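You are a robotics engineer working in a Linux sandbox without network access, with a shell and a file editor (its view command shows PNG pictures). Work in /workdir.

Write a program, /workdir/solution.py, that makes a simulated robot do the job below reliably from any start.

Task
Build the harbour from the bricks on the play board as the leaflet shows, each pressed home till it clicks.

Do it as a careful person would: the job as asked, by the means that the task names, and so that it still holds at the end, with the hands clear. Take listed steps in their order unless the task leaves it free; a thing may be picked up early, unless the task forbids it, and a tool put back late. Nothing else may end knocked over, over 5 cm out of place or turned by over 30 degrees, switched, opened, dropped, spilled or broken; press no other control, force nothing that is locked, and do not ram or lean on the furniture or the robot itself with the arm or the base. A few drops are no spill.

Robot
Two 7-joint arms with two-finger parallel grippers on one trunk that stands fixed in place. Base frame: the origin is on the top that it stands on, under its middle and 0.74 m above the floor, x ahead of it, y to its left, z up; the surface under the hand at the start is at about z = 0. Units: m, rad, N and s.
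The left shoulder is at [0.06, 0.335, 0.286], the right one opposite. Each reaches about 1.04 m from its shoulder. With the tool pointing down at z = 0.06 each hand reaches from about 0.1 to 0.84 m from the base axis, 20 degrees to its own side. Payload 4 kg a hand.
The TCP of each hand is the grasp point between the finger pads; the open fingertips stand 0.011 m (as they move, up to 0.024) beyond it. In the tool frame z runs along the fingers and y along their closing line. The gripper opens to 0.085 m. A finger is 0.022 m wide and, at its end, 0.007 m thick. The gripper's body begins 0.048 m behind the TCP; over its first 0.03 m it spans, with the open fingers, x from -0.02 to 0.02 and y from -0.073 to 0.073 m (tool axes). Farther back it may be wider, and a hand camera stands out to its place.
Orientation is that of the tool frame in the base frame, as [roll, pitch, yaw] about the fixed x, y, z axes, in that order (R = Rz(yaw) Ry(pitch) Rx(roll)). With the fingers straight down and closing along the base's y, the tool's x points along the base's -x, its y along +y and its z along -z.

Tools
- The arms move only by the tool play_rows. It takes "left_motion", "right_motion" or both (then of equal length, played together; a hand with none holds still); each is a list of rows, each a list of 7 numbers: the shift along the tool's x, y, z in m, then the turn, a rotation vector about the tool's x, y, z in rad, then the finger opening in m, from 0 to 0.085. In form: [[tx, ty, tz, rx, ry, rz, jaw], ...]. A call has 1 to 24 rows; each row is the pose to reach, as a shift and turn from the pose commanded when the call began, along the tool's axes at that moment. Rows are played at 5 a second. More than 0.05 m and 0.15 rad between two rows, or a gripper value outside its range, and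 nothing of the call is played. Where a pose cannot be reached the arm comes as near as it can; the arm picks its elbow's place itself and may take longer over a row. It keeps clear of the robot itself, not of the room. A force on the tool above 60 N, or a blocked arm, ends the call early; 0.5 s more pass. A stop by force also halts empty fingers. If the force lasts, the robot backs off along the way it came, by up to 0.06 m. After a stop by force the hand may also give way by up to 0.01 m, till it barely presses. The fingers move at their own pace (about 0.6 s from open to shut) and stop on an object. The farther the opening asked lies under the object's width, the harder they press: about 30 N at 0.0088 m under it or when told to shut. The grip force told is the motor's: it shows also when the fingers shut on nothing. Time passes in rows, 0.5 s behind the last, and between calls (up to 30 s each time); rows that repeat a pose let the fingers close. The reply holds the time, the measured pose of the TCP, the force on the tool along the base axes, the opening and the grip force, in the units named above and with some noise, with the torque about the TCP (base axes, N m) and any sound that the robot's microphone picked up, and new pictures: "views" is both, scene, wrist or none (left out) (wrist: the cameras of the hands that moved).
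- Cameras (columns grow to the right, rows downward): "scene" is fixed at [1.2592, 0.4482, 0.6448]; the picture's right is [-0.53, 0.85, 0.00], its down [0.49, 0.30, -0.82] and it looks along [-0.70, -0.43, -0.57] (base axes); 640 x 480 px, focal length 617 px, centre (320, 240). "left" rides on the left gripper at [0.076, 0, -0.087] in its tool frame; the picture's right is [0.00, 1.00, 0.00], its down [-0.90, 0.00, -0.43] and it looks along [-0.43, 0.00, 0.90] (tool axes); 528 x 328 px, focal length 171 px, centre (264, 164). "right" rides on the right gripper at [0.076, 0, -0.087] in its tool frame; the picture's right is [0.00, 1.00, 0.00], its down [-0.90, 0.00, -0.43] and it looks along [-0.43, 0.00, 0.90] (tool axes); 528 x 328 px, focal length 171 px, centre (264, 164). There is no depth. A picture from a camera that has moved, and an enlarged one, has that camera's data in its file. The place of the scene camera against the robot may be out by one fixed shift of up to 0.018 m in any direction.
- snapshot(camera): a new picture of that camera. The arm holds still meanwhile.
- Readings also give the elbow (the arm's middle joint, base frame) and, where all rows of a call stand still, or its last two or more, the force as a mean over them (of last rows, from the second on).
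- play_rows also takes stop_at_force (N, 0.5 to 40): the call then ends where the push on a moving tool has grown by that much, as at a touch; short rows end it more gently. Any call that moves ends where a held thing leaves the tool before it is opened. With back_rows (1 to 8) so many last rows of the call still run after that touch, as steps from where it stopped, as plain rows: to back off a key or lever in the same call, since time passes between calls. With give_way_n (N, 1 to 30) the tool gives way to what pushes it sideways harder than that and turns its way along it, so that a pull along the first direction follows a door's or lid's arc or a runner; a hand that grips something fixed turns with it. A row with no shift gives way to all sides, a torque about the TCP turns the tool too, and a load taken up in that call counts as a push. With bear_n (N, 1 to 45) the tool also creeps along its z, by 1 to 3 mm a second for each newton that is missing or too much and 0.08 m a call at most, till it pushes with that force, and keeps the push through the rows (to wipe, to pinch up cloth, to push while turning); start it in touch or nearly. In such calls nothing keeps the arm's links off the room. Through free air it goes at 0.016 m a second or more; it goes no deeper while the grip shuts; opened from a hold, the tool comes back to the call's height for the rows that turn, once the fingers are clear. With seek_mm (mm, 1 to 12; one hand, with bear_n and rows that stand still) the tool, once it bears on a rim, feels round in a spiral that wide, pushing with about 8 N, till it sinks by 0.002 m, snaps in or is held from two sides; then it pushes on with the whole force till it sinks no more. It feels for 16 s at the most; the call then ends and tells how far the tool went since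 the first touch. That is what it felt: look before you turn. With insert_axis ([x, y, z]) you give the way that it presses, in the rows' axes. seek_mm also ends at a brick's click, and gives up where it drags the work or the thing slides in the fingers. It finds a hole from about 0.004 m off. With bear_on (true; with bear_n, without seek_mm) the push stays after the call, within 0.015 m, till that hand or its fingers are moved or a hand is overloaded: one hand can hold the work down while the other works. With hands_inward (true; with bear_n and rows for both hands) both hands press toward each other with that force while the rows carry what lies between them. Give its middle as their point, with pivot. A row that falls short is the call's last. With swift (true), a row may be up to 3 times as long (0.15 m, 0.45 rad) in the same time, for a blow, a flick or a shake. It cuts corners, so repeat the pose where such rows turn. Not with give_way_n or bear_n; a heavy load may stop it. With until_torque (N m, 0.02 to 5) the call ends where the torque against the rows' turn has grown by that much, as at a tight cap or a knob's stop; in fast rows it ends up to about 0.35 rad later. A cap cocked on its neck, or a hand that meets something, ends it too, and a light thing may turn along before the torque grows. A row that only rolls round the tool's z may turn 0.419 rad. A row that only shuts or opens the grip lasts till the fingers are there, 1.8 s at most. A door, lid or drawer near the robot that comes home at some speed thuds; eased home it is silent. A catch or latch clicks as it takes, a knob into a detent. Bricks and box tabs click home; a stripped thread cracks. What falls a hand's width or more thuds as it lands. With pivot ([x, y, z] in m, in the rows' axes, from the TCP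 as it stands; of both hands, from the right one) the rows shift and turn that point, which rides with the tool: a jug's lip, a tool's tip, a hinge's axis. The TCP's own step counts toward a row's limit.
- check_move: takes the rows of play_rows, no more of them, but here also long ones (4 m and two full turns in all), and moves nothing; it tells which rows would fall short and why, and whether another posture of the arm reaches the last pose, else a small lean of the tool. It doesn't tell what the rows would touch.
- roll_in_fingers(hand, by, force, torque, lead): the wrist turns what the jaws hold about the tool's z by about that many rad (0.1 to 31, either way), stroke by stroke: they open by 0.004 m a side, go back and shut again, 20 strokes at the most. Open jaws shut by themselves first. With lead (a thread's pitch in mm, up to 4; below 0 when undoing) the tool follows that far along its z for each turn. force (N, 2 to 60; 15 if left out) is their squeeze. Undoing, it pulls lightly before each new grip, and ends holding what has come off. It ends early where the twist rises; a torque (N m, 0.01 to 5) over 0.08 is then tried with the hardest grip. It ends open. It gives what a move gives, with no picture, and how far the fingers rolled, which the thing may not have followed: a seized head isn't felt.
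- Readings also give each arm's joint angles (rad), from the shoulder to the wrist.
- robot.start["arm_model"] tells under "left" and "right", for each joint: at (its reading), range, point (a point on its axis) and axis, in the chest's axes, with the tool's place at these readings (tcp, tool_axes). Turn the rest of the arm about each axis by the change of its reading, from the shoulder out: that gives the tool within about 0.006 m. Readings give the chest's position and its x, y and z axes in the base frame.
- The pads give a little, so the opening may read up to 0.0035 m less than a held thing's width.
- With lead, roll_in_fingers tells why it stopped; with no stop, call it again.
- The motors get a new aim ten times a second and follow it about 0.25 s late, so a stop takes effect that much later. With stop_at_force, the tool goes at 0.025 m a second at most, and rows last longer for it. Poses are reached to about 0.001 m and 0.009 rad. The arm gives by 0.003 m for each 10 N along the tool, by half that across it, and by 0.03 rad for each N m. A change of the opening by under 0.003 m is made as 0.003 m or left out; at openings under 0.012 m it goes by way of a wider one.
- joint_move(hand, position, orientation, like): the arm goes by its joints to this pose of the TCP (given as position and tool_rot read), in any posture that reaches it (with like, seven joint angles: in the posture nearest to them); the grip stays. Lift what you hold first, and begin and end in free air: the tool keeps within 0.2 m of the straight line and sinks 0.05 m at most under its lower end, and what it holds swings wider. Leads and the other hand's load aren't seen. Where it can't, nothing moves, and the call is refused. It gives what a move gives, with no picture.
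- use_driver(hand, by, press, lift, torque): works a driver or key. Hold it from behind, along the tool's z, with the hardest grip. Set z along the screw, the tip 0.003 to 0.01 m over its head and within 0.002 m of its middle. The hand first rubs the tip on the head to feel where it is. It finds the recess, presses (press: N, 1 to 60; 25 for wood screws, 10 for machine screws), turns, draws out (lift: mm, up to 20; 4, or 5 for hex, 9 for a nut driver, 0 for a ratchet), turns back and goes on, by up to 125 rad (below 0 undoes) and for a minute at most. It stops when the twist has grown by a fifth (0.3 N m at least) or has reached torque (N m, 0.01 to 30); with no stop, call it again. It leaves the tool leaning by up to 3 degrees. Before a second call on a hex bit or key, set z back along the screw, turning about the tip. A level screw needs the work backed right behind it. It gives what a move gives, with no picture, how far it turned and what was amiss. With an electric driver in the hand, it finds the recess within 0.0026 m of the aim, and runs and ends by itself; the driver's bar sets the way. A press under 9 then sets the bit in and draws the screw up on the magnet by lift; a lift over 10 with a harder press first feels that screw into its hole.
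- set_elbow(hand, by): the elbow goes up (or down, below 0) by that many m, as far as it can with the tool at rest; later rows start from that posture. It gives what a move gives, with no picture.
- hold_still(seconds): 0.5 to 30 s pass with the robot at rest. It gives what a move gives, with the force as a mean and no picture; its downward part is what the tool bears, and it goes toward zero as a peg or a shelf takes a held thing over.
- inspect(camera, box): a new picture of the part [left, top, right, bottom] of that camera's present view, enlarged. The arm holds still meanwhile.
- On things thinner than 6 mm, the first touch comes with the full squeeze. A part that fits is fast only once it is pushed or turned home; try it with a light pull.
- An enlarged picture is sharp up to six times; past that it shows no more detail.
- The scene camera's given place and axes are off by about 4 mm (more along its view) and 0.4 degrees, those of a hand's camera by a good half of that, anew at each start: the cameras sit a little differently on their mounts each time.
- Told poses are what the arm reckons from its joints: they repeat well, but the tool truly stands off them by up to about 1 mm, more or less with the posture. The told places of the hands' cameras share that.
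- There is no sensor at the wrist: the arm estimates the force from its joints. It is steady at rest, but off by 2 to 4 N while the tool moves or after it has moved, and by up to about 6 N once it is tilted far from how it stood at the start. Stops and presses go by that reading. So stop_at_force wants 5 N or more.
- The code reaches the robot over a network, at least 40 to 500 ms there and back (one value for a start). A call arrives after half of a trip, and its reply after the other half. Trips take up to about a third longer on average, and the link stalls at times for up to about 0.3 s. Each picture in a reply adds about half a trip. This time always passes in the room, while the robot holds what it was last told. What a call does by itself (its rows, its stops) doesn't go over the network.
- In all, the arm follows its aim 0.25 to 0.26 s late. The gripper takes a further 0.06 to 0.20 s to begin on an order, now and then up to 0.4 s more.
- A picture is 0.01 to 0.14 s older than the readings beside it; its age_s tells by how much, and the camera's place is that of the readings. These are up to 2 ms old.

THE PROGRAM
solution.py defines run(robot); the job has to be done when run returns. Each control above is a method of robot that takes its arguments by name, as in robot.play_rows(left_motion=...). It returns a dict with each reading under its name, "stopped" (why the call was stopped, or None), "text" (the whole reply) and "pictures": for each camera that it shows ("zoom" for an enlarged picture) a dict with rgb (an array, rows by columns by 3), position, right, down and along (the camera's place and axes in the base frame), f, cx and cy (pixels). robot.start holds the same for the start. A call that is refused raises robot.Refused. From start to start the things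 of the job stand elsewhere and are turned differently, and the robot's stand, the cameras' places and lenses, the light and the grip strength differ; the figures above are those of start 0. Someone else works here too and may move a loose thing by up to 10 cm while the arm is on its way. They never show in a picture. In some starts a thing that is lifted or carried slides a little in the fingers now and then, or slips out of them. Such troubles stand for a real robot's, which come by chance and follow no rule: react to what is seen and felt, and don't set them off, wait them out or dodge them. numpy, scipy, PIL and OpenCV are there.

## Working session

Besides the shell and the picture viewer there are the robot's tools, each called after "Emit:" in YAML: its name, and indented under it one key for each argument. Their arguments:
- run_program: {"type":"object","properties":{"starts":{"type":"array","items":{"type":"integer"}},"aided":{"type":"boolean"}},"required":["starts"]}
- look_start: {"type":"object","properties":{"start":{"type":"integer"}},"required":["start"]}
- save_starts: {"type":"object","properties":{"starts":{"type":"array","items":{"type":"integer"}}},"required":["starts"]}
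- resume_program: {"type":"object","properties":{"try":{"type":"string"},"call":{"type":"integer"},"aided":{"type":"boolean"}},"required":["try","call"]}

Start 0 reads:
clock: 0.0
left_position: [0.4237, 0.1776, 0.3359]
left_tool_rot: [-3.141, -0.002, 3.141]
left_contact_force: [0.0, 0.0, 0.0]
left_ft_torque: [0.0, 0.0, 0.0]
left_opening: 0.0853
left_finger_force: 0.1
left_joint angles: [-0.091, 0.26, -0.634, 1.518, 0.154, 1.415, 2.59]
left_elbow: [0.1631, 0.3459, 0.6941]
right_position: [0.4945, -0.2255, 0.2748]
right_tool_rot: [3.142, 0.0, 3.141]
right_contact_force: [0.0, 0.0, 0.0]
right_ft_torque: [0.0, 0.0, 0.0]
right_opening: 0.0853
right_finger_force: 0.0
right_joint angles: [-0.428, 0.586, -1.11, 1.497, 0.529, 1.384, 2.428]
right_elbow: [0.264, -0.433, 0.639]
chest position: [-0.0, -0.0, 0.2857]
chest axes: [[1.0, 0.0004, 0.0], [-0.0004, 1.0, 0.0], [0.0, 0.0, 1.0]]
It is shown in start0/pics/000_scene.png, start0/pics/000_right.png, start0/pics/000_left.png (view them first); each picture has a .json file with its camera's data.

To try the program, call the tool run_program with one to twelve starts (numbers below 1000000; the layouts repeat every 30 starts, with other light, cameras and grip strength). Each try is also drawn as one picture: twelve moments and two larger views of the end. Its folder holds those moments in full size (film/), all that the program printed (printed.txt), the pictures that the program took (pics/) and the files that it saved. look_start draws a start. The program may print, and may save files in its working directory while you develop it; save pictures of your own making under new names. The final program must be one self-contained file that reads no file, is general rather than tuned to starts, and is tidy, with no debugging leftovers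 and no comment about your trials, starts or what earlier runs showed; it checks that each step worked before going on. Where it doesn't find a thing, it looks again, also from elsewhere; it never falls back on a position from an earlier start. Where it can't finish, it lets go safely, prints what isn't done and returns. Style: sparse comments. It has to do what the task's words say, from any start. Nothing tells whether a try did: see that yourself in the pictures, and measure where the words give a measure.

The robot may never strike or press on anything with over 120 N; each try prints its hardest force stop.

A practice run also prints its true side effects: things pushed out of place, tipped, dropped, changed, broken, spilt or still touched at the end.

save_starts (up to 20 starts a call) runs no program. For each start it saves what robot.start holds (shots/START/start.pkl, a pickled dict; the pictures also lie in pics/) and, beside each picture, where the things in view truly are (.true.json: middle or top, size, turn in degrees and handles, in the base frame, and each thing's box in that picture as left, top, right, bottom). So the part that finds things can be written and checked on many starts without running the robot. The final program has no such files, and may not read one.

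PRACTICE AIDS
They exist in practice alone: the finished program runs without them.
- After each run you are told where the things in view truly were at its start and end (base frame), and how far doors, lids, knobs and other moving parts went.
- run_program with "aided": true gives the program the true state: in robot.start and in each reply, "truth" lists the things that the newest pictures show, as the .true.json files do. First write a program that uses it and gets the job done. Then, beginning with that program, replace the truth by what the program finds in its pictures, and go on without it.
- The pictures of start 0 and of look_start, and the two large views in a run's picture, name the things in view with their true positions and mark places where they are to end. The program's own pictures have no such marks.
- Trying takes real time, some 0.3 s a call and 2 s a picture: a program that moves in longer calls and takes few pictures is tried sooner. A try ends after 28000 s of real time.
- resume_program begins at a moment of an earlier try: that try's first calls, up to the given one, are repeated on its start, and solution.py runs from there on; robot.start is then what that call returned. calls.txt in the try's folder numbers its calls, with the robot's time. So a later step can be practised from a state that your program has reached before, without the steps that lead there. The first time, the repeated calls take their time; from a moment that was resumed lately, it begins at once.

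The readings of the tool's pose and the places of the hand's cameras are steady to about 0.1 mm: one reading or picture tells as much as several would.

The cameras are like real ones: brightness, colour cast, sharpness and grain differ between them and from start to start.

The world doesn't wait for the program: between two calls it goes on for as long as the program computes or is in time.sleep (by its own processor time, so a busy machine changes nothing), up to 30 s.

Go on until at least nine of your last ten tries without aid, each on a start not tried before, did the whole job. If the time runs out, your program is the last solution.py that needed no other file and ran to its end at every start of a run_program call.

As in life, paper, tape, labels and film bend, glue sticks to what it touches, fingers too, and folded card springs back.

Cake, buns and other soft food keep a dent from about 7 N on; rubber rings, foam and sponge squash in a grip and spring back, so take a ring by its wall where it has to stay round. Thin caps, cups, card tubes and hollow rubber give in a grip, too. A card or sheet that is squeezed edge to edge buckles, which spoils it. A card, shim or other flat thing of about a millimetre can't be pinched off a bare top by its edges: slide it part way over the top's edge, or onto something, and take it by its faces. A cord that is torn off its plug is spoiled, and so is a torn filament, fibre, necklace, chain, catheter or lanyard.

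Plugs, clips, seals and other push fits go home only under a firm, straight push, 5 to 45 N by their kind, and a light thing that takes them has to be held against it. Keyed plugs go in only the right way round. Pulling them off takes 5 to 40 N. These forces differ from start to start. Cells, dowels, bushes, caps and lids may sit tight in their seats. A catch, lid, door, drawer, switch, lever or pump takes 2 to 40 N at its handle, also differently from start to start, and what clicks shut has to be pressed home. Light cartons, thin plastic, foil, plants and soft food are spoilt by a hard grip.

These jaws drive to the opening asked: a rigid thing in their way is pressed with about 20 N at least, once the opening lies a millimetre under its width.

```bash
cd /workdir; ls -laR . | head -50; cat start0/pics/*.json
```

```text
.:
total 16
drwxr-xr-x  4 agent agent 4096 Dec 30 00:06 .
drwxr-xr-x 22 root  root  4096 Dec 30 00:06 ..
drwxr-xr-x  2 agent agent 4096 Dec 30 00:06 pics
drwxr-xr-x  3 agent agent 4096 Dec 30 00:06 start0

./pics:
total 8
drwxr-xr-x 2 agent agent 4096 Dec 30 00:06 .
drwxr-xr-x 4 agent agent 4096 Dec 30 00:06 ..

./start0:
total 12
drwxr-xr-x 3 agent agent 4096 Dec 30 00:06 .
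drwxr-xr-x 4 agent agent 4096 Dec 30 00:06 ..
drwxr-xr-x 2 agent agent 4096 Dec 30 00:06 pics

./start0/pics:
total 1160
drwxr-xr-x 2 agent agent   4096 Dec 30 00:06 .
drwxr-xr-x 3 agent agent   4096 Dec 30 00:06 ..
-rw-r--r-- 1 agent agent    195 Jan  1  1970 000_left.json
-rw-r--r-- 1 agent agent 311851 Jan  1  1970 000_left.png
-rw-r--r-- 1 agent agent    198 Jan  1  1970 000_right.json
-rw-r--r-- 1 agent agent 300867 Jan  1  1970 000_right.png
-rw-r--r-- 1 agent agent    198 Jan  1  1970 000_scene.json
-rw-r--r-- 1 agent agent 546770 Jan  1  1970 000_scene.png
{"position": [0.3487, 0.1785, 0.4232], "right": [0.0013, 1.0, -0.0012], "down": [0.903, -0.0006, 0.4297], "along": [0.4297, -0.0017, -0.903], "f": 171.2, "cx": 264.0, "cy": 164.0, "age_s": 0.035}{"position": [0.4188, -0.2257, 0.3623], "right": [0.0019, 1.0, -0.0003], "down": [0.9022, -0.0015, 0.4313], "along": [0.4313, -0.0011, -0.9022], "f": 171.2, "cx": 264.0, "cy": 164.0, "age_s": 0.036}{"position": [1.2592, 0.4482, 0.6448], "right": [-0.5262, 0.8504, 0.0], "down": [0.4885, 0.3022, -0.8186], "along": [-0.6961, -0.4307, -0.5744], "f": 617.3, "cx": 320.0, "cy": 240.0, "age_s": 0.014}
```

View /workdir/start0/pics/000_scene.png

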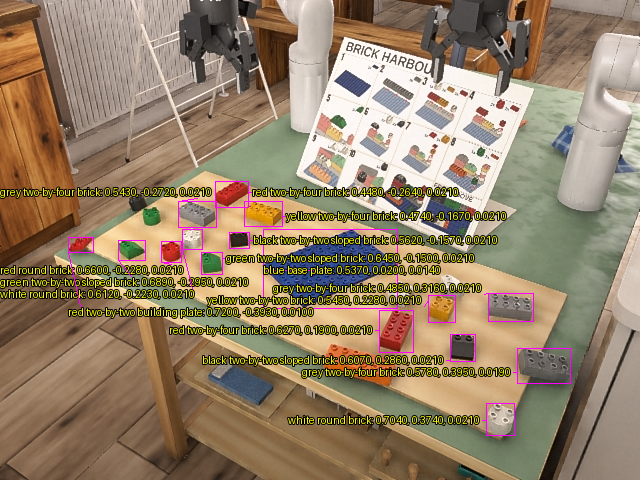

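View /workdir/start0/pics/000_right.png

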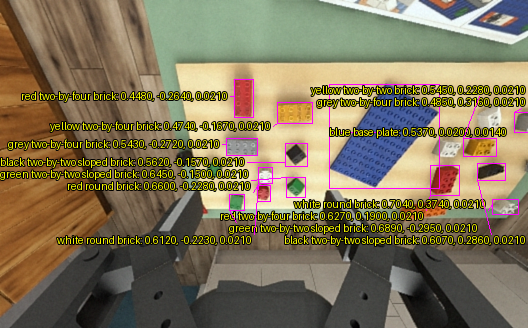

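View /workdir/start0/pics/000_left.png

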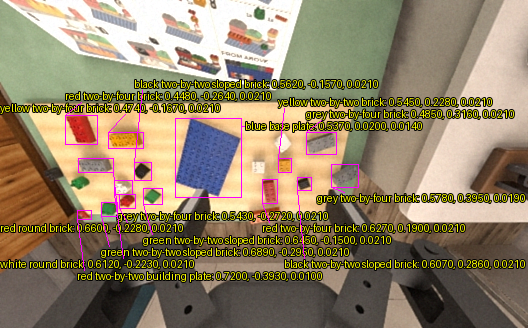

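Emit:
save_starts:
  starts: [0,1,2,3,4,5,6,7,8,9,10,11,12,13,14,15,16,17,18,19]

```text
shots/0: start.pkl, pics/000_scene.true.json, pics/000_right.true.json, pics/000_left.true.json
shots/1: start.pkl, pics/000_scene.true.json, pics/000_right.true.json, pics/000_left.true.json
shots/2: start.pkl, pics/000_scene.true.json, pics/000_right.true.json, pics/000_left.true.json
shots/3: start.pkl, pics/000_scene.true.json, pics/000_right.true.json, pics/000_left.true.json
shots/4: start.pkl, pics/000_scene.true.json, pics/000_right.true.json, pics/000_left.true.json
shots/5: start.pkl, pics/000_scene.true.json, pics/000_right.true.json, pics/000_left.true.json
shots/6: start.pkl, pics/000_scene.true.json, pics/000_right.true.json, pics/000_left.true.json
shots/7: start.pkl, pics/000_scene.true.json, pics/000_right.true.json, pics/000_left.true.json
shots/8: start.pkl, pics/000_scene.true.json, pics/000_right.true.json, pics/000_left.true.json
shots/9: start.pkl, pics/000_scene.true.json, pics/000_right.true.json, pics/000_left.true.json
shots/10: start.pkl, pics/000_scene.true.json, pics/000_right.true.json, pics/000_left.true.json
shots/11: start.pkl, pics/000_scene.true.json, pics/000_right.true.json, pics/000_left.true.json
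shots/12: start.pkl, pics/000_scene.true.json, pics/000_right.true.json, pics/000_left.true.json
shots/13: start.pkl, pics/000_scene.true.json, pics/000_right.true.json, pics/000_left.true.json
shots/14: start.pkl, pics/000_scene.true.json, pics/000_right.true.json, pics/000_left.true.json
shots/15: start.pkl, pics/000_scene.true.json, pics/000_right.true.json, pics/000_left.true.json
shots/16: start.pkl, pics/000_scene.true.json, pics/000_right.true.json, pics/000_left.true.json
shots/17: start.pkl, pics/000_scene.true.json, pics/000_right.true.json, pics/000_left.true.json
shots/18: start.pkl, pics/000_scene.true.json, pics/000_right.true.json, pics/000_left.true.json
shots/19: start.pkl, pics/000_scene.true.json, pics/000_right.true.json, pics/000_left.true.json
```

```bash
cd /workdir; nproc; free -g; python3 -c "import cv2,scipy,numpy,PIL,sys;print(cv2.__version__,scipy.__version__,numpy.__version__,PIL.__version__,sys.version)"; pip list 2>/dev/null
```

```text
2
               total        used        free      shared  buff/cache   available
Mem:               3           0           3           0           0           3
Swap:              0           0           0
4.12.0 1.16.1 2.3.5 12.3.0 3.13.15 (main, Aug  5 2026, 12:25:43) [GCC 15.3.0]
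```

Emit:
save_starts:
  starts: [20,21,22,23,24,25,26,27,28,29]

```text
shots/20: start.pkl, pics/000_scene.true.json, pics/000_right.true.json, pics/000_left.true.json
shots/21: start.pkl, pics/000_scene.true.json, pics/000_right.true.json, pics/000_left.true.json
shots/22: start.pkl, pics/000_scene.true.json, pics/000_right.true.json, pics/000_left.true.json
shots/23: start.pkl, pics/000_scene.true.json, pics/000_right.true.json, pics/000_left.true.json
shots/24: start.pkl, pics/000_scene.true.json, pics/000_right.true.json, pics/000_left.true.json
shots/25: start.pkl, pics/000_scene.true.json, pics/000_right.true.json, pics/000_left.true.json
shots/26: start.pkl, pics/000_scene.true.json, pics/000_right.true.json, pics/000_left.true.json
shots/27: start.pkl, pics/000_scene.true.json, pics/000_right.true.json, pics/000_left.true.json
shots/28: start.pkl, pics/000_scene.true.json, pics/000_right.true.json, pics/000_left.true.json
shots/29: start.pkl, pics/000_scene.true.json, pics/000_right.true.json, pics/000_left.true.json
```

```bash
cd /workdir; ls shots/0 shots/0/pics; cat shots/0/pics/000_scene.true.json; python3 -c "
import pickle
d=pickle.load(open('shots/0/start.pkl','rb'))
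for k,v in d.items():
    if k=='pictures':
        for c,p in v.items(): print(c,{a:(b if a!='rgb' else b.shape) for a,b in p.items()})
    else: print(k,repr(v))
"
```

```text
shots/0:
pics
start.pkl

shots/0/pics:
000_left.json
000_left.png
000_left.true.json
000_right.json
000_right.png
000_right.true.json
000_scene.json
000_scene.png
000_scene.true.json
{"time_s": 0.0, "things": [{"name": "blue base plate", "centre": [0.537, 0.02, 0.014], "size": [0.192, 0.128, 0.011], "yaw": -23.0, "tilt": 0, "foot_top_z": [0.009, 0.02], "box": [263, 229, 397, 308]}, {"name": "grey two-by-four brick", "centre": [0.485, 0.316, 0.021], "size": [0.064, 0.032, 0.023], "yaw": -70.0, "tilt": 0, "foot_top_z": [0.009, 0.032], "box": [488, 293, 533, 321]}, {"name": "grey two-by-four brick", "centre": [0.543, -0.272, 0.021], "size": [0.064, 0.032, 0.023], "yaw": 89.0, "tilt": 0, "foot_top_z": [0.009, 0.032], "box": [178, 201, 216, 227]}, {"name": "grey two-by-four brick", "centre": [0.578, 0.395, 0.019], "size": [0.064, 0.032, 0.023], "yaw": -64.0, "tilt": 12, "foot_top_z": [0.0, 0.038], "box": [517, 348, 570, 383]}, {"name": "red two-by-four brick", "centre": [0.627, 0.19, 0.021], "size": [0.064, 0.032, 0.023], "yaw": -171.0, "tilt": 0, "foot_top_z": [0.009, 0.032], "box": [379, 310, 413, 352]}, {"name": "yellow two-by-four brick", "centre": [0.474, -0.167, 0.021], "size": [0.064, 0.032, 0.023], "yaw": 94.0, "tilt": 0, "foot_top_z": [0.009, 0.032], "box": [244, 201, 282, 226]}, {"name": "white round brick", "centre": [0.704, 0.374, 0.021], "size": [0.032, 0.032, 0.023], "yaw": -91.0, "tilt": 0, "foot_top_z": [0.009, 0.032], "box": [486, 403, 514, 435]}, {"name": "red two-by-four brick", "centre": [0.448, -0.264, 0.021], "size": [0.064, 0.032, 0.023], "yaw": 177.0, "tilt": 0, "foot_top_z":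 [0.009, 0.032], "box": [215, 181, 248, 207]}, {"name": "red round brick", "centre": [0.66, -0.228, 0.021], "size": [0.032, 0.032, 0.023], "yaw": 166.0, "tilt": 0, "foot_top_z": [0.009, 0.032], "box": [161, 241, 181, 262]}, {"name": "green two-by-two sloped brick", "centre": [0.645, -0.15, 0.021], "size": [0.032, 0.032, 0.023], "yaw": 135.0, "tilt": 0, "foot_top_z": [0.009, 0.032], "box": [201, 252, 222, 274]}, {"name": "green two-by-two sloped brick", "centre": [0.689, -0.295, 0.021], "size": [0.032, 0.032, 0.023], "yaw": 167.0, "tilt": 0, "foot_top_z": [0.009, 0.032], "box": [118, 240, 145, 260]}, {"name": "black two-by-two sloped brick", "centre": [0.562, -0.157, 0.021], "size": [0.032, 0.032, 0.023], "yaw": -137.0, "tilt": 0, "foot_top_z": [0.009, 0.032], "box": [229, 232, 249, 248]}, {"name": "black two-by-two sloped brick", "centre": [0.607, 0.286, 0.021], "size": [0.032, 0.032, 0.023], "yaw": 23.0, "tilt": 0, "foot_top_z": [0.009, 0.032], "box": [450, 334, 475, 361]}, {"name": "white round brick", "centre": [0.612, -0.223, 0.021], "size": [0.032, 0.032, 0.023], "yaw": 92.0, "tilt": 0, "foot_top_z": [0.009, 0.032], "box": [182, 229, 202, 249]}, {"name": "yellow two-by-two brick", "centre": [0.545, 0.228, 0.021], "size": [0.032, 0.032, 0.023], "yaw": -86.0, "tilt": 0, "foot_top_z": [0.009, 0.032], "box": [428, 295, 455, 322]}, {"name": "red two-by-two building plate", "centre": [0.72, -0.393, 0.01], "size": [0.032, 0.032, 0.011], "yaw": -72.0, "tilt": 19, "foot_top_z": [0.0, 0.02], "box": [68, 237, 93, 252]}]}stopped None
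text 'clock: 0.0\nleft_position: [0.4237, 0.1776, 0.3359]\nleft_tool_rot: [-3.141, -0.002, 3.141]\nleft_contact_force: [0.0, 0.0, 0.0]\nleft_ft_torque: [0.0, 0.0, 0.0]\nleft_opening: 0.0853\nleft_finger_force: 0.1\nleft_joint angles: [-0.091, 0.26, -0.634, 1.518, 0.154, 1.415, 2.59]\nleft_elbow: [0.1631, 0.3459, 0.6941]\nright_position: [0.4945, -0.2255, 0.2748]\nright_tool_rot: [3.142, 0.0, 3.141]\nright_contact_force: [0.0, 0.0, 0.0]\nright_ft_torque: [0.0, 0.0, 0.0]\nright_opening: 0.0853\nright_finger_force: 0.0\nright_joint angles: [-0.428, 0.586, -1.11, 1.497, 0.529, 1.384, 2.428]\nright_elbow: [0.264, -0.433, 0.639]\nchest position: [-0.0, -0.0, 0.2857]\nchest axes: [[1.0, 0.0004, 0.0], [-0.0004, 1.0, 0.0], [0.0, 0.0, 1.0]]'
clock 0.0
left_position [0.4237, 0.1776, 0.3359]
left_tool_rot [-3.141, -0.002, 3.141]
left_contact_force [0.0, 0.0, 0.0]
left_ft_torque [0.0, 0.0, 0.0]
left_opening 0.0853
left_finger_force 0.1
left_joint angles [-0.091, 0.26, -0.634, 1.518, 0.154, 1.415, 2.59]
left_elbow [0.1631, 0.3459, 0.6941]
right_position [0.4945, -0.2255, 0.2748]
right_tool_rot [3.142, 0.0, 3.141]
right_contact_force [0.0, 0.0, 0.0]
right_ft_torque [0.0, 0.0, 0.0]
right_opening 0.0853
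right_finger_force 0.0
right_joint angles [-0.428, 0.586, -1.11, 1.497, 0.529, 1.384, 2.428]
right_elbow [0.264, -0.433, 0.639]
chest position [-0.0, -0.0, 0.2857]
chest axes [[1.0, 0.0004, 0.0], [-0.0004, 1.0, 0.0], [0.0, 0.0, 1.0]]
scene {'position': array([1.2592, 0.4482, 0.6448]), 'right': array([-0.5262,  0.8504,  0.    ]), 'down': array([ 0.4885,  0.3022, -0.8186]), 'along': array([-0.6961, -0.4307, -0.5744]), 'f': 617.3, 'cx': 320.0, 'cy': 240.0, 'age_s': 0.014, 'rgb': (480, 640, 3)}
right {'position': array([ 0.4188, -0.2257,  0.3623]), 'right': array([ 1.9e-03,  1.0e+00, -3.0e-04]), 'down': array([ 0.9022, -0.0015,  0.4313]), 'along': array([ 0.4313, -0.0011, -0.9022]), 'f': 171.2, 'cx': 264.0, 'cy': 164.0, 'age_s': 0.036, 'rgb': (328, 528, 3)}
left {'position': array([0.3487, 0.1785, 0.4232]), 'right': array([ 0.0013,  1.    , -0.0012]), 'down': array([ 9.030e-01, -6.000e-04,  4.297e-01]), 'along': array([ 0.4297, -0.0017, -0.903 ]), 'f': 171.2, 'cx': 264.0, 'cy': 164.0, 'age_s': 0.035, 'rgb': (328, 528, 3)}
arm_model {'left': {'at': [-0.09076, 0.25918, -0.63425, 1.51861, 0.15341, 1.41529, 2.59007], 'range': [[-3.05433, 3.05433], [-2.19911, 2.19911], [-3.05433, 3.05433], [0.03491, 2.53073], [-3.05433, 3.05433], [-2.04204, 2.04204], [-3.05433, 3.05433]], 'point': [[0.06, 0.33, -0.1283], [0.0595, 0.3354, 0.0], [0.1126, 0.3466, 0.2034], [0.1632, 0.346, 0.4077], [0.3354, 0.2327, 0.3762], [0.4244, 0.1777, 0.3597], [0.4241, 0.1775, 0.1923]], 'axis': [[0.0, 0.0, -1.0], [-0.0906, 0.9959, 0.0], [0.2553, 0.0232, 0.9666], [0.4975, 0.8541, -0.1519], [0.8413, -0.5177, -0.1557], [0.524, 0.8517, -0.0011], [-0.0013, -0.0004, -1.0]], 'slides': [False, False, False, False, False, False, False], 'tcp': [0.4239, 0.1774, 0.0502], 'tool_axes': [[-1.0, 0.0, 0.0013], [0.0, 1.0, -0.0004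], [-0.0013, -0.0004, -1.0]]}, 'right': {'at': [-0.42743, 0.58643, -1.10933, 1.49802, 0.52866, 1.38387, 2.42828], 'range': [[-3.05433, 3.05433], [-2.19911, 2.19911], [-3.05433, 3.05433], [0.03491, 2.53073], [-3.05433, 3.05433], [-2.04204, 2.04204], [-3.05433, 3.05433]], 'point': [[0.06, -0.33, -0.1283], [0.0578, -0.3349, 0.0], [0.1611, -0.389, 0.1753], [0.2639, -0.4327, 0.3536], [0.4157, -0.2942, 0.3182], [0.4943, -0.226, 0.2986], [0.4943, -0.2258, 0.1311]], 'axis': [[0.0, 0.0, 1.0], [0.4146, 0.91, 0.0], [-0.5036, 0.2294, -0.8329], [-0.4941, 0.7143, 0.4956], [-0.7434, -0.6427, 0.1852], [-0.654, 0.7565, -0.0001], [-0.0006, -0.0003, 1.0]], 'slides': [False, False, False, False, False, False, False], 'tcp': [0.4944, -0.2257, -0.0109], 'tool_axes': [[-1.0, 0.0005, -0.0006], [0.0005, 1.0, 0.0003], [0.0006, 0.0003, -1.0]]}}
```

```bash
cd /workdir; mkdir -p v; python3 -c "
import pickle,cv2,numpy as np
for s in [0,1,2,3]:
    d=pickle.load(open(f'shots/{s}/start.pkl','rb'))
    im=d['pictures']['scene']['rgb'][:,:,::-1]
    cv2.imwrite(f'v/s{s}.png',cv2.resize(im,None,fx=2,fy=2,interpolation=cv2.INTER_CUBIC))
"
python3 - <<'E'
import json,glob,collections
for s in range(30):
    T={}
    for c in ['scene','left','right']:
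        for t in json.load(open(f'/workdir/shots/{s}/pics/000_{c}.true.json'))['things']:
            T[(t['name'],tuple(t['centre']))]=t
    cnt=collections.Counter(k[0] for k in T)
    bp=[t for k,t in T.items() if 'base' in k[0]]
    print(s,len(T),[(b['centre'],b['yaw'],b['size']) for b in bp], [(t['name'],t['tilt']) for t in T.values() if t['tilt']])
    if s<4: print(sorted(cnt.items()))
E
```

```text
0 16 [([0.537, 0.02, 0.014], -23.0, [0.192, 0.128, 0.011])] [('grey two-by-four brick', 12), ('red two-by-two building plate', 19)]
[('black two-by-two sloped brick', 2), ('blue base plate', 1), ('green two-by-two sloped brick', 2), ('grey two-by-four brick', 3), ('red round brick', 1), ('red two-by-four brick', 2), ('red two-by-two building plate', 1), ('white round brick', 2), ('yellow two-by-four brick', 1), ('yellow two-by-two brick', 1)]
1 16 [([0.544, -0.069, 0.014], -178.0, [0.192, 0.128, 0.011])] [('red round brick', 18)]
[('black two-by-two sloped brick', 2), ('blue base plate', 1), ('green two-by-two sloped brick', 2), ('grey two-by-four brick', 3), ('red round brick', 1), ('red two-by-four brick', 2), ('red two-by-two building plate', 1), ('white round brick', 2), ('yellow two-by-four brick', 1), ('yellow two-by-two brick', 1)]
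2 16 [([0.536, 0.048, 0.014], 170.0, [0.192, 0.128, 0.011])] [('red two-by-four brick', 11)]
[('black two-by-two sloped brick', 2), ('blue base plate', 1), ('green two-by-two sloped brick', 2), ('grey two-by-four brick', 3), ('red round brick', 1), ('red two-by-four brick', 2), ('red two-by-two building plate', 1), ('white round brick', 2), ('yellow two-by-four brick', 1), ('yellow two-by-two brick', 1)]
3 16 [([0.633, -0.042, 0.014], -11.0, [0.192, 0.128, 0.011])] [('red two-by-four brick', 14), ('white round brick', 27), ('red round brick', 18), ('green two-by-two sloped brick', 17)]
[('black two-by-two sloped brick', 2), ('blue base plate', 1), ('green two-by-two sloped brick', 2), ('grey two-by-four brick', 3), ('red round brick', 1), ('red two-by-four brick', 2), ('red two-by-two building plate', 1), ('white round brick', 2), ('yellow two-by-four brick', 1), ('yellow two-by-two brick', 1)]
4 16 [([0.476, -0.023, 0.014], 110.0, [0.192, 0.128, 0.011])] [('grey two-by-four brick', 13), ('green two-by-two sloped brick', 20), ('red two-by-two building plate', 25)]
5 16 [([0.468, 0.385, 0.014], -40.0, [0.192, 0.128, 0.011])] [('red two-by-four brick', 10), ('green two-by-two sloped brick', 23)]
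6 16 [([0.431, 0.431, 0.014], 45.0, [0.192, 0.128, 0.011])] [('red two-by-four brick', 10), ('red two-by-two building plate', 16)]
7 16 [([0.542, -0.019, 0.014], -167.0, [0.192, 0.128, 0.011])] [('red two-by-four brick', 19), ('green two-by-two sloped brick', 17)]
8 16 [([0.647, -0.04, 0.014], 11.0, [0.192, 0.128, 0.011])] [('green two-by-two sloped brick', 21), ('green two-by-two sloped brick', 22), ('yellow two-by-two brick', 19), ('red two-by-two building plate', 18)]
9 16 [([0.53, -0.001, 0.014], -97.0, [0.192, 0.128, 0.011])] [('grey two-by-four brick', 13)]
10 16 [([0.564, 0.001, 0.014], 91.0, [0.192, 0.128, 0.011])] [('red two-by-four brick', 11), ('red two-by-two building plate', 22)]
11 16 [([0.604, -0.044, 0.014], -145.0, [0.192, 0.128, 0.011])] [('red two-by-four brick', 14), ('red round brick', 27), ('green two-by-two sloped brick', 19), ('yellow two-by-two brick', 22)]
12 16 [([0.571, -0.064, 0.014], 15.0, [0.192, 0.128, 0.011])] [('grey two-by-four brick', 13), ('grey two-by-four brick', 20), ('red two-by-four brick', 13)]
13 16 [([0.532, 0.01, 0.014], -92.0, [0.192, 0.128, 0.011])] [('white round brick', 23), ('green two-by-two sloped brick', 16)]
14 16 [([0.541, -0.003, 0.014], 169.0, [0.192, 0.128, 0.011])] [('grey two-by-four brick', 10), ('red round brick', 18)]
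15 16 [([0.589, -0.01, 0.014], -155.0, [0.192, 0.128, 0.011])] [('yellow two-by-two brick', 21), ('red two-by-two building plate', 21)]
16 16 [([0.453, 0.305, 0.014], 56.0, [0.192, 0.128, 0.011])] []
17 16 [([0.643, 0.003, 0.014], 130.0, [0.192, 0.128, 0.011])] [('red two-by-two building plate', 22)]
18 16 [([0.605, -0.102, 0.014], 176.0, [0.192, 0.128, 0.011])] [('grey two-by-four brick', 11), ('green two-by-two sloped brick', 21)]
19 16 [([0.54, -0.032, 0.014], 104.0, [0.192, 0.128, 0.011])] [('yellow two-by-two brick', 18)]
20 16 [([0.396, 0.383, 0.014], -164.0, [0.192, 0.128, 0.011])] [('grey two-by-four brick', 17), ('green two-by-two sloped brick', 21)]
21 16 [([0.597, -0.029, 0.014], -142.0, [0.192, 0.128, 0.011])] [('grey two-by-four brick', 18), ('green two-by-two sloped brick', 25)]
22 16 [([0.63, -0.012, 0.014], -4.0, [0.192, 0.128, 0.011])] [('red two-by-four brick', 22), ('white round brick', 18), ('yellow two-by-two brick', 23)]
23 16 [([0.639, 0.0, 0.014], -158.0, [0.192, 0.128, 0.011])] [('grey two-by-four brick', 12)]
24 16 [([0.631, 0.015, 0.014], -112.0, [0.192, 0.128, 0.011])] [('grey two-by-four brick', 12), ('red two-by-four brick', 10), ('white round brick', 23)]
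25 16 [([0.622, 0.003, 0.014], -113.0, [0.192, 0.128, 0.011])] [('red two-by-four brick', 17), ('black two-by-two sloped brick', 19)]
26 16 [([0.607, 0.002, 0.014], -34.0, [0.192, 0.128, 0.011])] [('green two-by-two sloped brick', 29), ('yellow two-by-two brick', 21), ('red two-by-two building plate', 21)]
27 16 [([0.638, 0.001, 0.014], -15.0, [0.192, 0.128, 0.011])] [('green two-by-two sloped brick', 21), ('green two-by-two sloped brick', 90), ('white round brick', 18)]
28 16 [([0.568, -0.019, 0.014], -86.0, [0.192, 0.128, 0.011])] [('green two-by-two sloped brick', 16), ('black two-by-two sloped brick', 20), ('red two-by-two building plate', 25)]
29 16 [([0.461, -0.086, 0.014], 165.0, [0.192, 0.128, 0.011])] [('green two-by-two sloped brick', 18)]
```

View /workdir/v/s0.png

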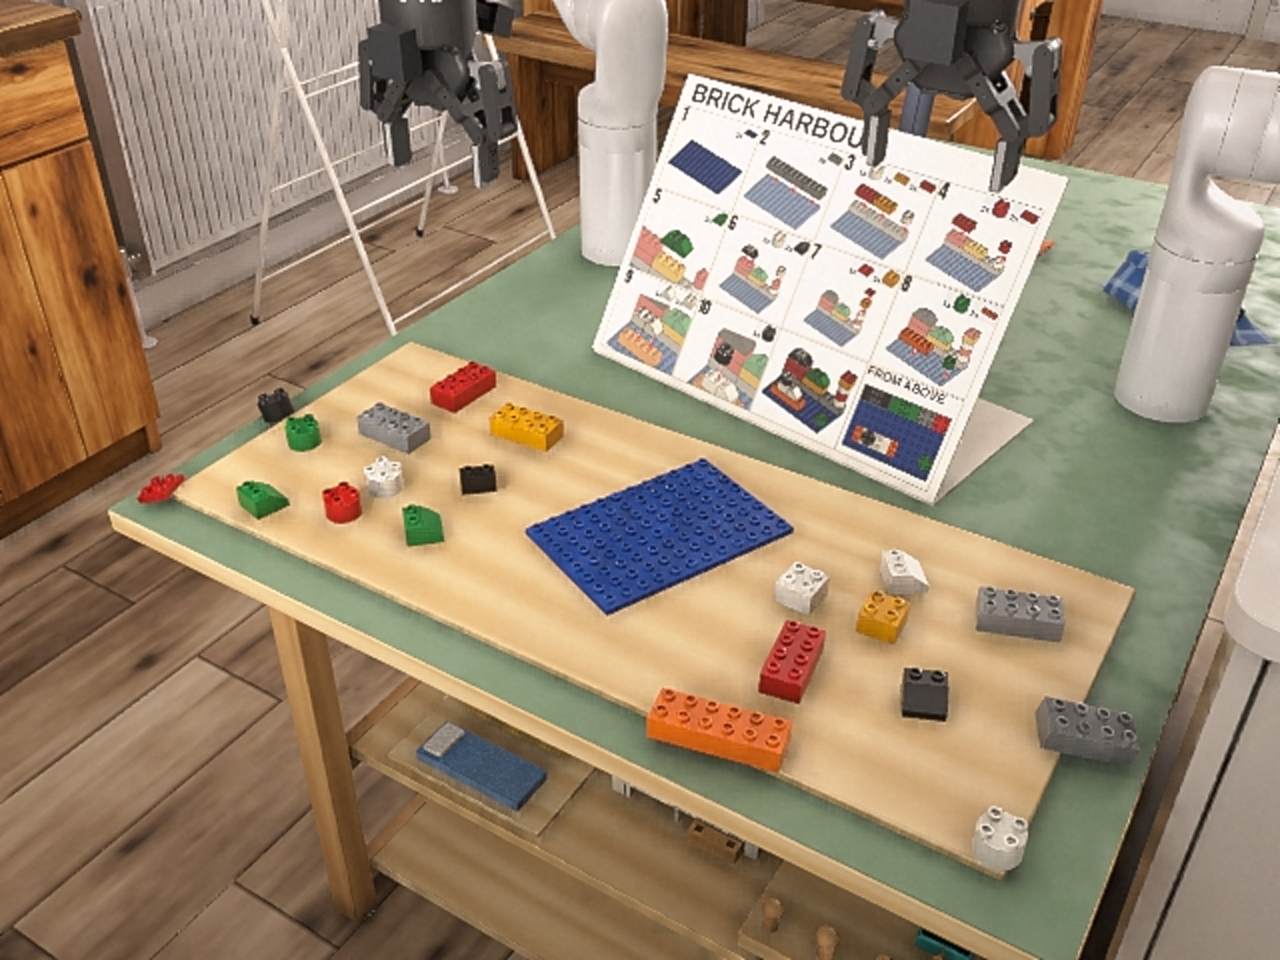

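View /workdir/v/s1.png

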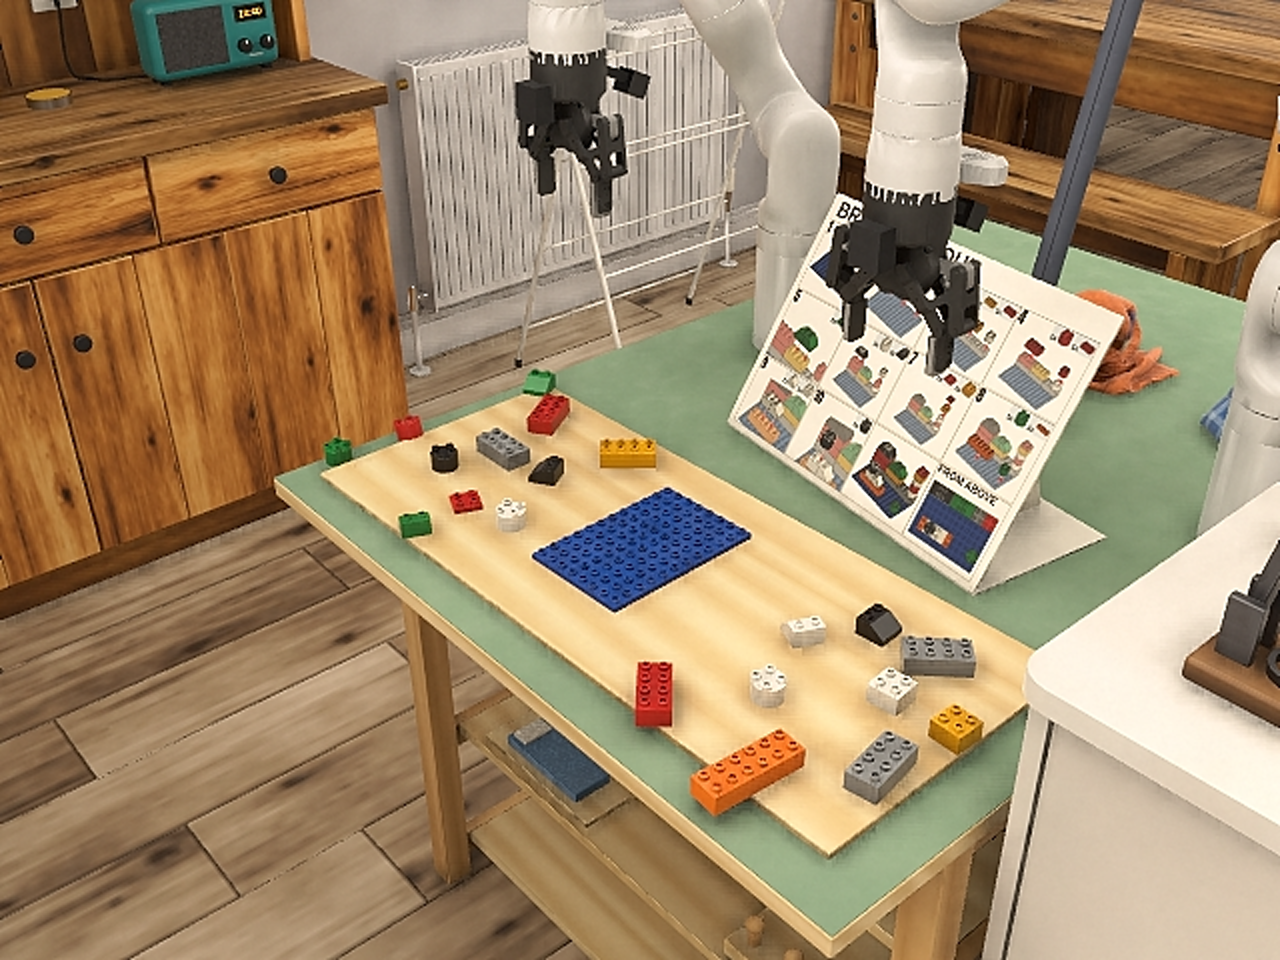

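```bash
cd /workdir; python3 -c "
import pickle,cv2,numpy as np
for k in range(5):
    ims=[]
    for s in range(k*6,k*6+6):
        d=pickle.load(open(f'shots/{s}/start.pkl','rb'))
        im=d['pictures']['scene']['rgb'][:,:,::-1].copy()
        cv2.putText(im,str(s),(5,30),0,1,(0,255,255),2)
        ims.append(im)
        print(s,d['pictures']['scene']['position'],d['pictures']['scene']['f'],d['pictures']['left']['f'],d['left_position'],d['right_position'],d['chest position'])
    cv2.imwrite(f'v/m{k}.jpg',np.vstack([np.hstack(ims[:3]),np.hstack(ims[3:])]))
"
```

```text
0 [1.2592 0.4482 0.6448] 617.3 171.2 [0.4237, 0.1776, 0.3359] [0.4945, -0.2255, 0.2748] [-0.0, -0.0, 0.2857]
1 [1.2851 0.7966 0.7676] 659.4 171.2 [0.4369, 0.1429, 0.2837] [0.4844, -0.2463, 0.3301] [0.0, -0.0001, 0.2859]
2 [ 0.9277 -0.695   0.7261] 487.4 171.2 [0.4888, 0.2372, 0.3165] [0.4408, -0.1317, 0.2735] [0.0001, -0.0001, 0.2857]
3 [0.8067 0.4834 0.9179] 447.1 171.2 [0.4123, 0.2032, 0.3244] [0.4102, -0.2073, 0.3549] [0.0001, -0.0, 0.286]
4 [ 1.064  -0.5006  0.7378] 536.9 171.2 [0.427, 0.1698, 0.2622] [0.4402, -0.134, 0.3314] [-0.0, 0.0002, 0.2859]
5 [1.0659 0.1119 0.7911] 508.1 171.2 [0.4252, 0.4609, 0.2913] [0.3741, 0.0352, 0.2941] [0.0001, 0.0001, 0.2857]
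6 [0.9409 0.2166 0.9239] 442.6 171.2 [0.2053, 0.7805, 0.2732] [0.373, 0.0462, 0.2454] [0.0, -0.0001, 0.2859]
7 [ 0.8381 -0.7828  0.6209] 524.9 171.2 [0.426, 0.1729, 0.3128] [0.4286, -0.1653, 0.312] [-0.0, -0.0001, 0.2859]
8 [0.9251 0.6678 1.163 ] 659.4 171.2 [0.5054, 0.199, 0.2838] [0.4232, -0.1801, 0.3138] [-0.0, 0.0, 0.2858]
9 [ 1.2217 -0.7611  0.9577] 659.4 171.2 [0.4836, 0.249, 0.265] [0.4348, -0.1472, 0.3373] [0.0, -0.0003, 0.2859]
10 [1.1373 0.3745 0.7998] 596.3 171.2 [0.4577, 0.2926, 0.3011] [0.4444, -0.1191, 0.2853] [0.0001, 0.0001, 0.2858]
11 [ 1.0724 -0.5185  0.8618] 564.8 171.2 [0.4198, 0.1874, 0.2742] [0.4231, -0.18, 0.3487] [0.0001, 0.0, 0.2857]
12 [ 0.6326 -0.7583  0.6591] 477.8 171.2 [0.431, 0.1595, 0.343] [0.4375, -0.1412, 0.2588] [-0.0001, -0.0, 0.2861]
13 [0.926  0.4686 0.8934] 513.5 171.2 [0.4177, 0.193, 0.3497] [0.4086, -0.2105, 0.3419] [0.0001, -0.0, 0.2858]
14 [ 1.0729 -0.4573  0.7986] 489.5 171.2 [0.4398, 0.132, 0.3347] [0.4932, -0.2294, 0.2777] [0.0, 0.0001, 0.2858]
15 [0.8196 0.7282 0.7007] 519.9 171.2 [0.427, 0.171, 0.3047] [0.432, -0.157, 0.3269] [-0.0, -0.0, 0.2858]
16 [1.2161 0.3092 0.6508] 541.8 171.2 [0.432, 0.4542, 0.3147] [0.3752, 0.0182, 0.288] [-0.0001, -0.0, 0.2857]
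17 [0.8865 0.57   0.8609] 483.4 171.2 [0.4254, 0.1742, 0.2842] [0.4339, -0.1535, 0.3288] [-0.0, 0.0001, 0.2858]
18 [ 1.1602 -0.555   0.6912] 564.3 171.2 [0.4225, 0.1812, 0.2998] [0.4688, -0.2755, 0.2905] [0.0, 0.0, 0.2856]
19 [ 1.3156 -0.7905  0.963 ] 659.4 171.2 [0.5067, 0.1965, 0.2784] [0.3925, -0.2392, 0.3366] [0.0001, -0.0, 0.2858]
20 [ 1.6875 -0.3269  0.9865] 659.4 171.2 [0.4439, 0.6074, 0.3017] [0.3739, 0.0447, 0.3216] [0.0, 0.0, 0.2857]
21 [ 1.2187 -0.6294  1.0456] 659.4 171.2 [0.4711, 0.2714, 0.2488] [0.4313, -0.1576, 0.2614] [0.0, -0.0001, 0.2858]
22 [1.2094 0.4983 0.6264] 603.3 171.2 [0.4645, 0.2818, 0.2929] [0.4437, -0.1207, 0.32] [0.0002, -0.0, 0.286]
23 [1.1215 0.5239 0.7319] 535.5 171.2 [0.4072, 0.2131, 0.2773] [0.4256, -0.1759, 0.3125] [0.0, 0.0, 0.2857]
24 [1.0208 0.7337 0.6469] 535.8 171.2 [0.4991, 0.2135, 0.2469] [0.4212, -0.184, 0.3397] [-0.0001, 0.0001, 0.2859]
25 [ 0.8637 -0.6699  0.7574] 462.4 171.2 [0.4512, 0.3032, 0.3099] [0.3689, -0.0741, 0.3477] [0.0001, -0.0002, 0.2859]
26 [ 0.9881 -0.4872  0.8467] 568.6 171.2 [0.5319, 0.2293, 0.2558] [0.4273, -0.1705, 0.3224] [0.0001, -0.0, 0.2858]
27 [1.0851 0.6343 0.6129] 579.2 171.2 [0.4635, 0.2843, 0.2939] [0.4151, -0.1971, 0.3273] [-0.0001, -0.0001, 0.2857]
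28 [ 0.7004 -0.719   0.7754] 470.0 171.2 [0.4285, 0.1668, 0.3008] [0.4261, -0.1722, 0.2585] [0.0001, 0.0, 0.2858]
29 [ 1.0154 -0.7086  1.1395] 659.4 171.2 [0.4265, 0.1698, 0.2878] [0.4512, -0.3021, 0.3347] [-0.0002, -0.0, 0.2857]
```

View /workdir/v/m0.jpg

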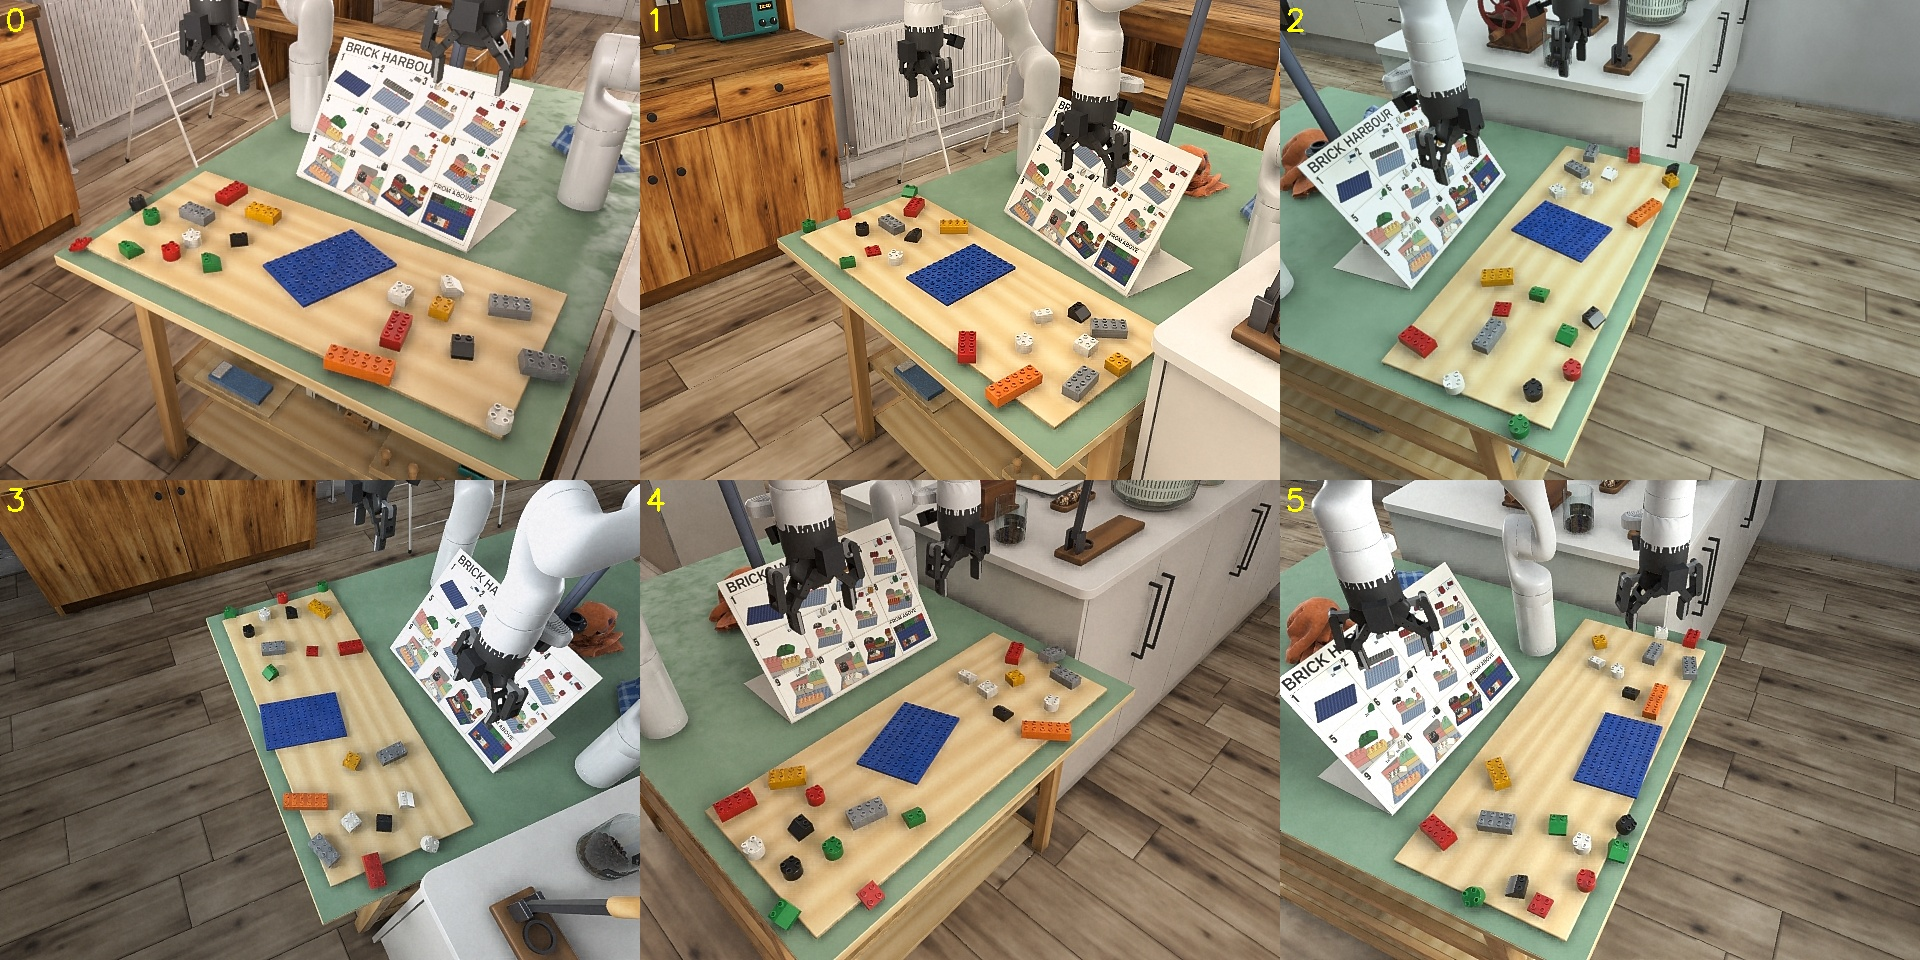

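View /workdir/v/m1.jpg

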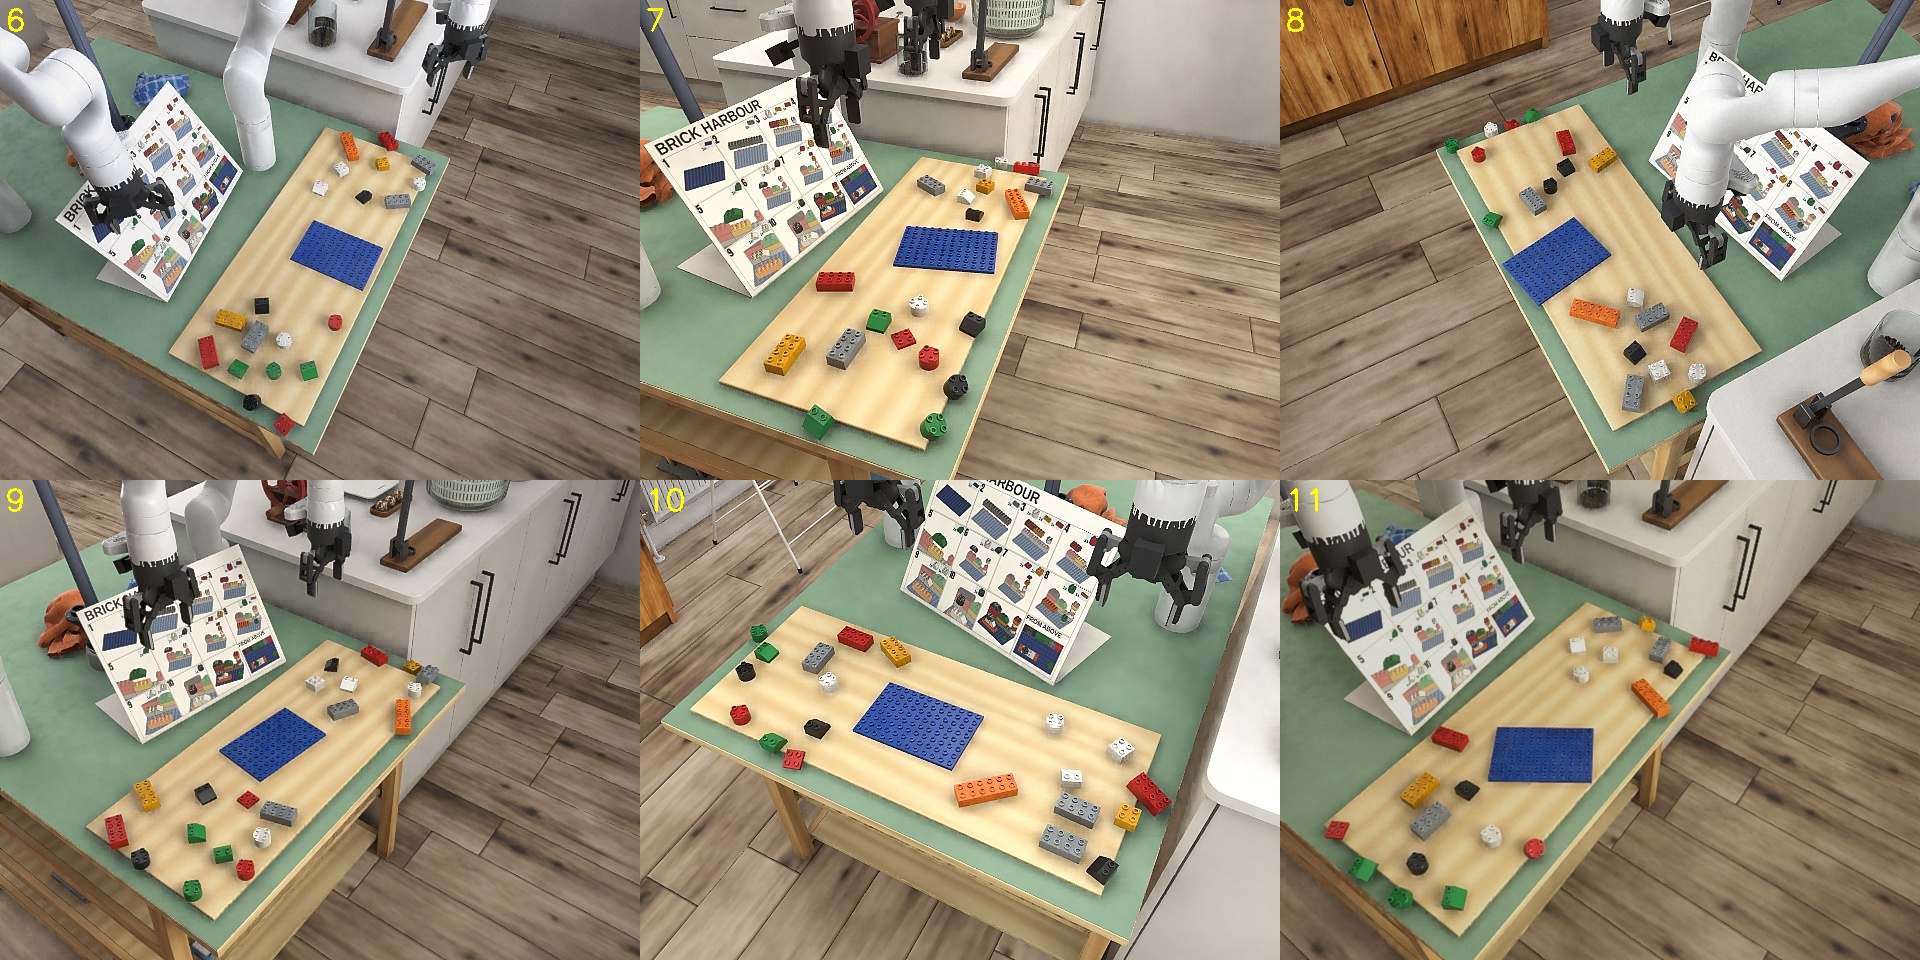

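```bash
cd /workdir; cat > solution.py <<'E'
import numpy as np, cv2, pickle
def run(robot):
    r=robot.play_rows(left_motion=[[0,0.04*i,-0.02*i,0,0,0,0.085] for i in range(1,5)],right_motion=[[0,0,0,0,0,0,0.085]]*4)
    print(r['text'])
    boxes=[[290,30,550,260]]
    for y in (40,95,150):
        for x in (295,370,440):
            boxes.append([x,y+(x-295)//6,x+110,y+(x-295)//6+83])
    for i,b in enumerate(boxes):
        r=robot.inspect(camera='scene',box=b)
        p=r['pictures']['zoom']
        print(b,r['clock'] if 'clock' in r else None,{k:(v if k!='rgb' else v.shape) for k,v in p.items()})
    print(r['text'])
    r=robot.inspect(camera='right',box=[220,80,320,180])
    p=r['pictures']['zoom']
    print({k:(v if k!='rgb' else v.shape) for k,v in p.items()})
    r=robot.inspect(camera='right',box=[0,0,528,328])
    p=r['pictures']['zoom']
    print({k:(v if k!='rgb' else v.shape) for k,v in p.items()})
    r=robot.inspect(camera='right',box=[180,60,480,240])
    p=r['pictures']['zoom']
    print({k:(v if k!='rgb' else v.shape) for k,v in p.items()})
    print(dir(robot))
E
```

```text
(no output)
```

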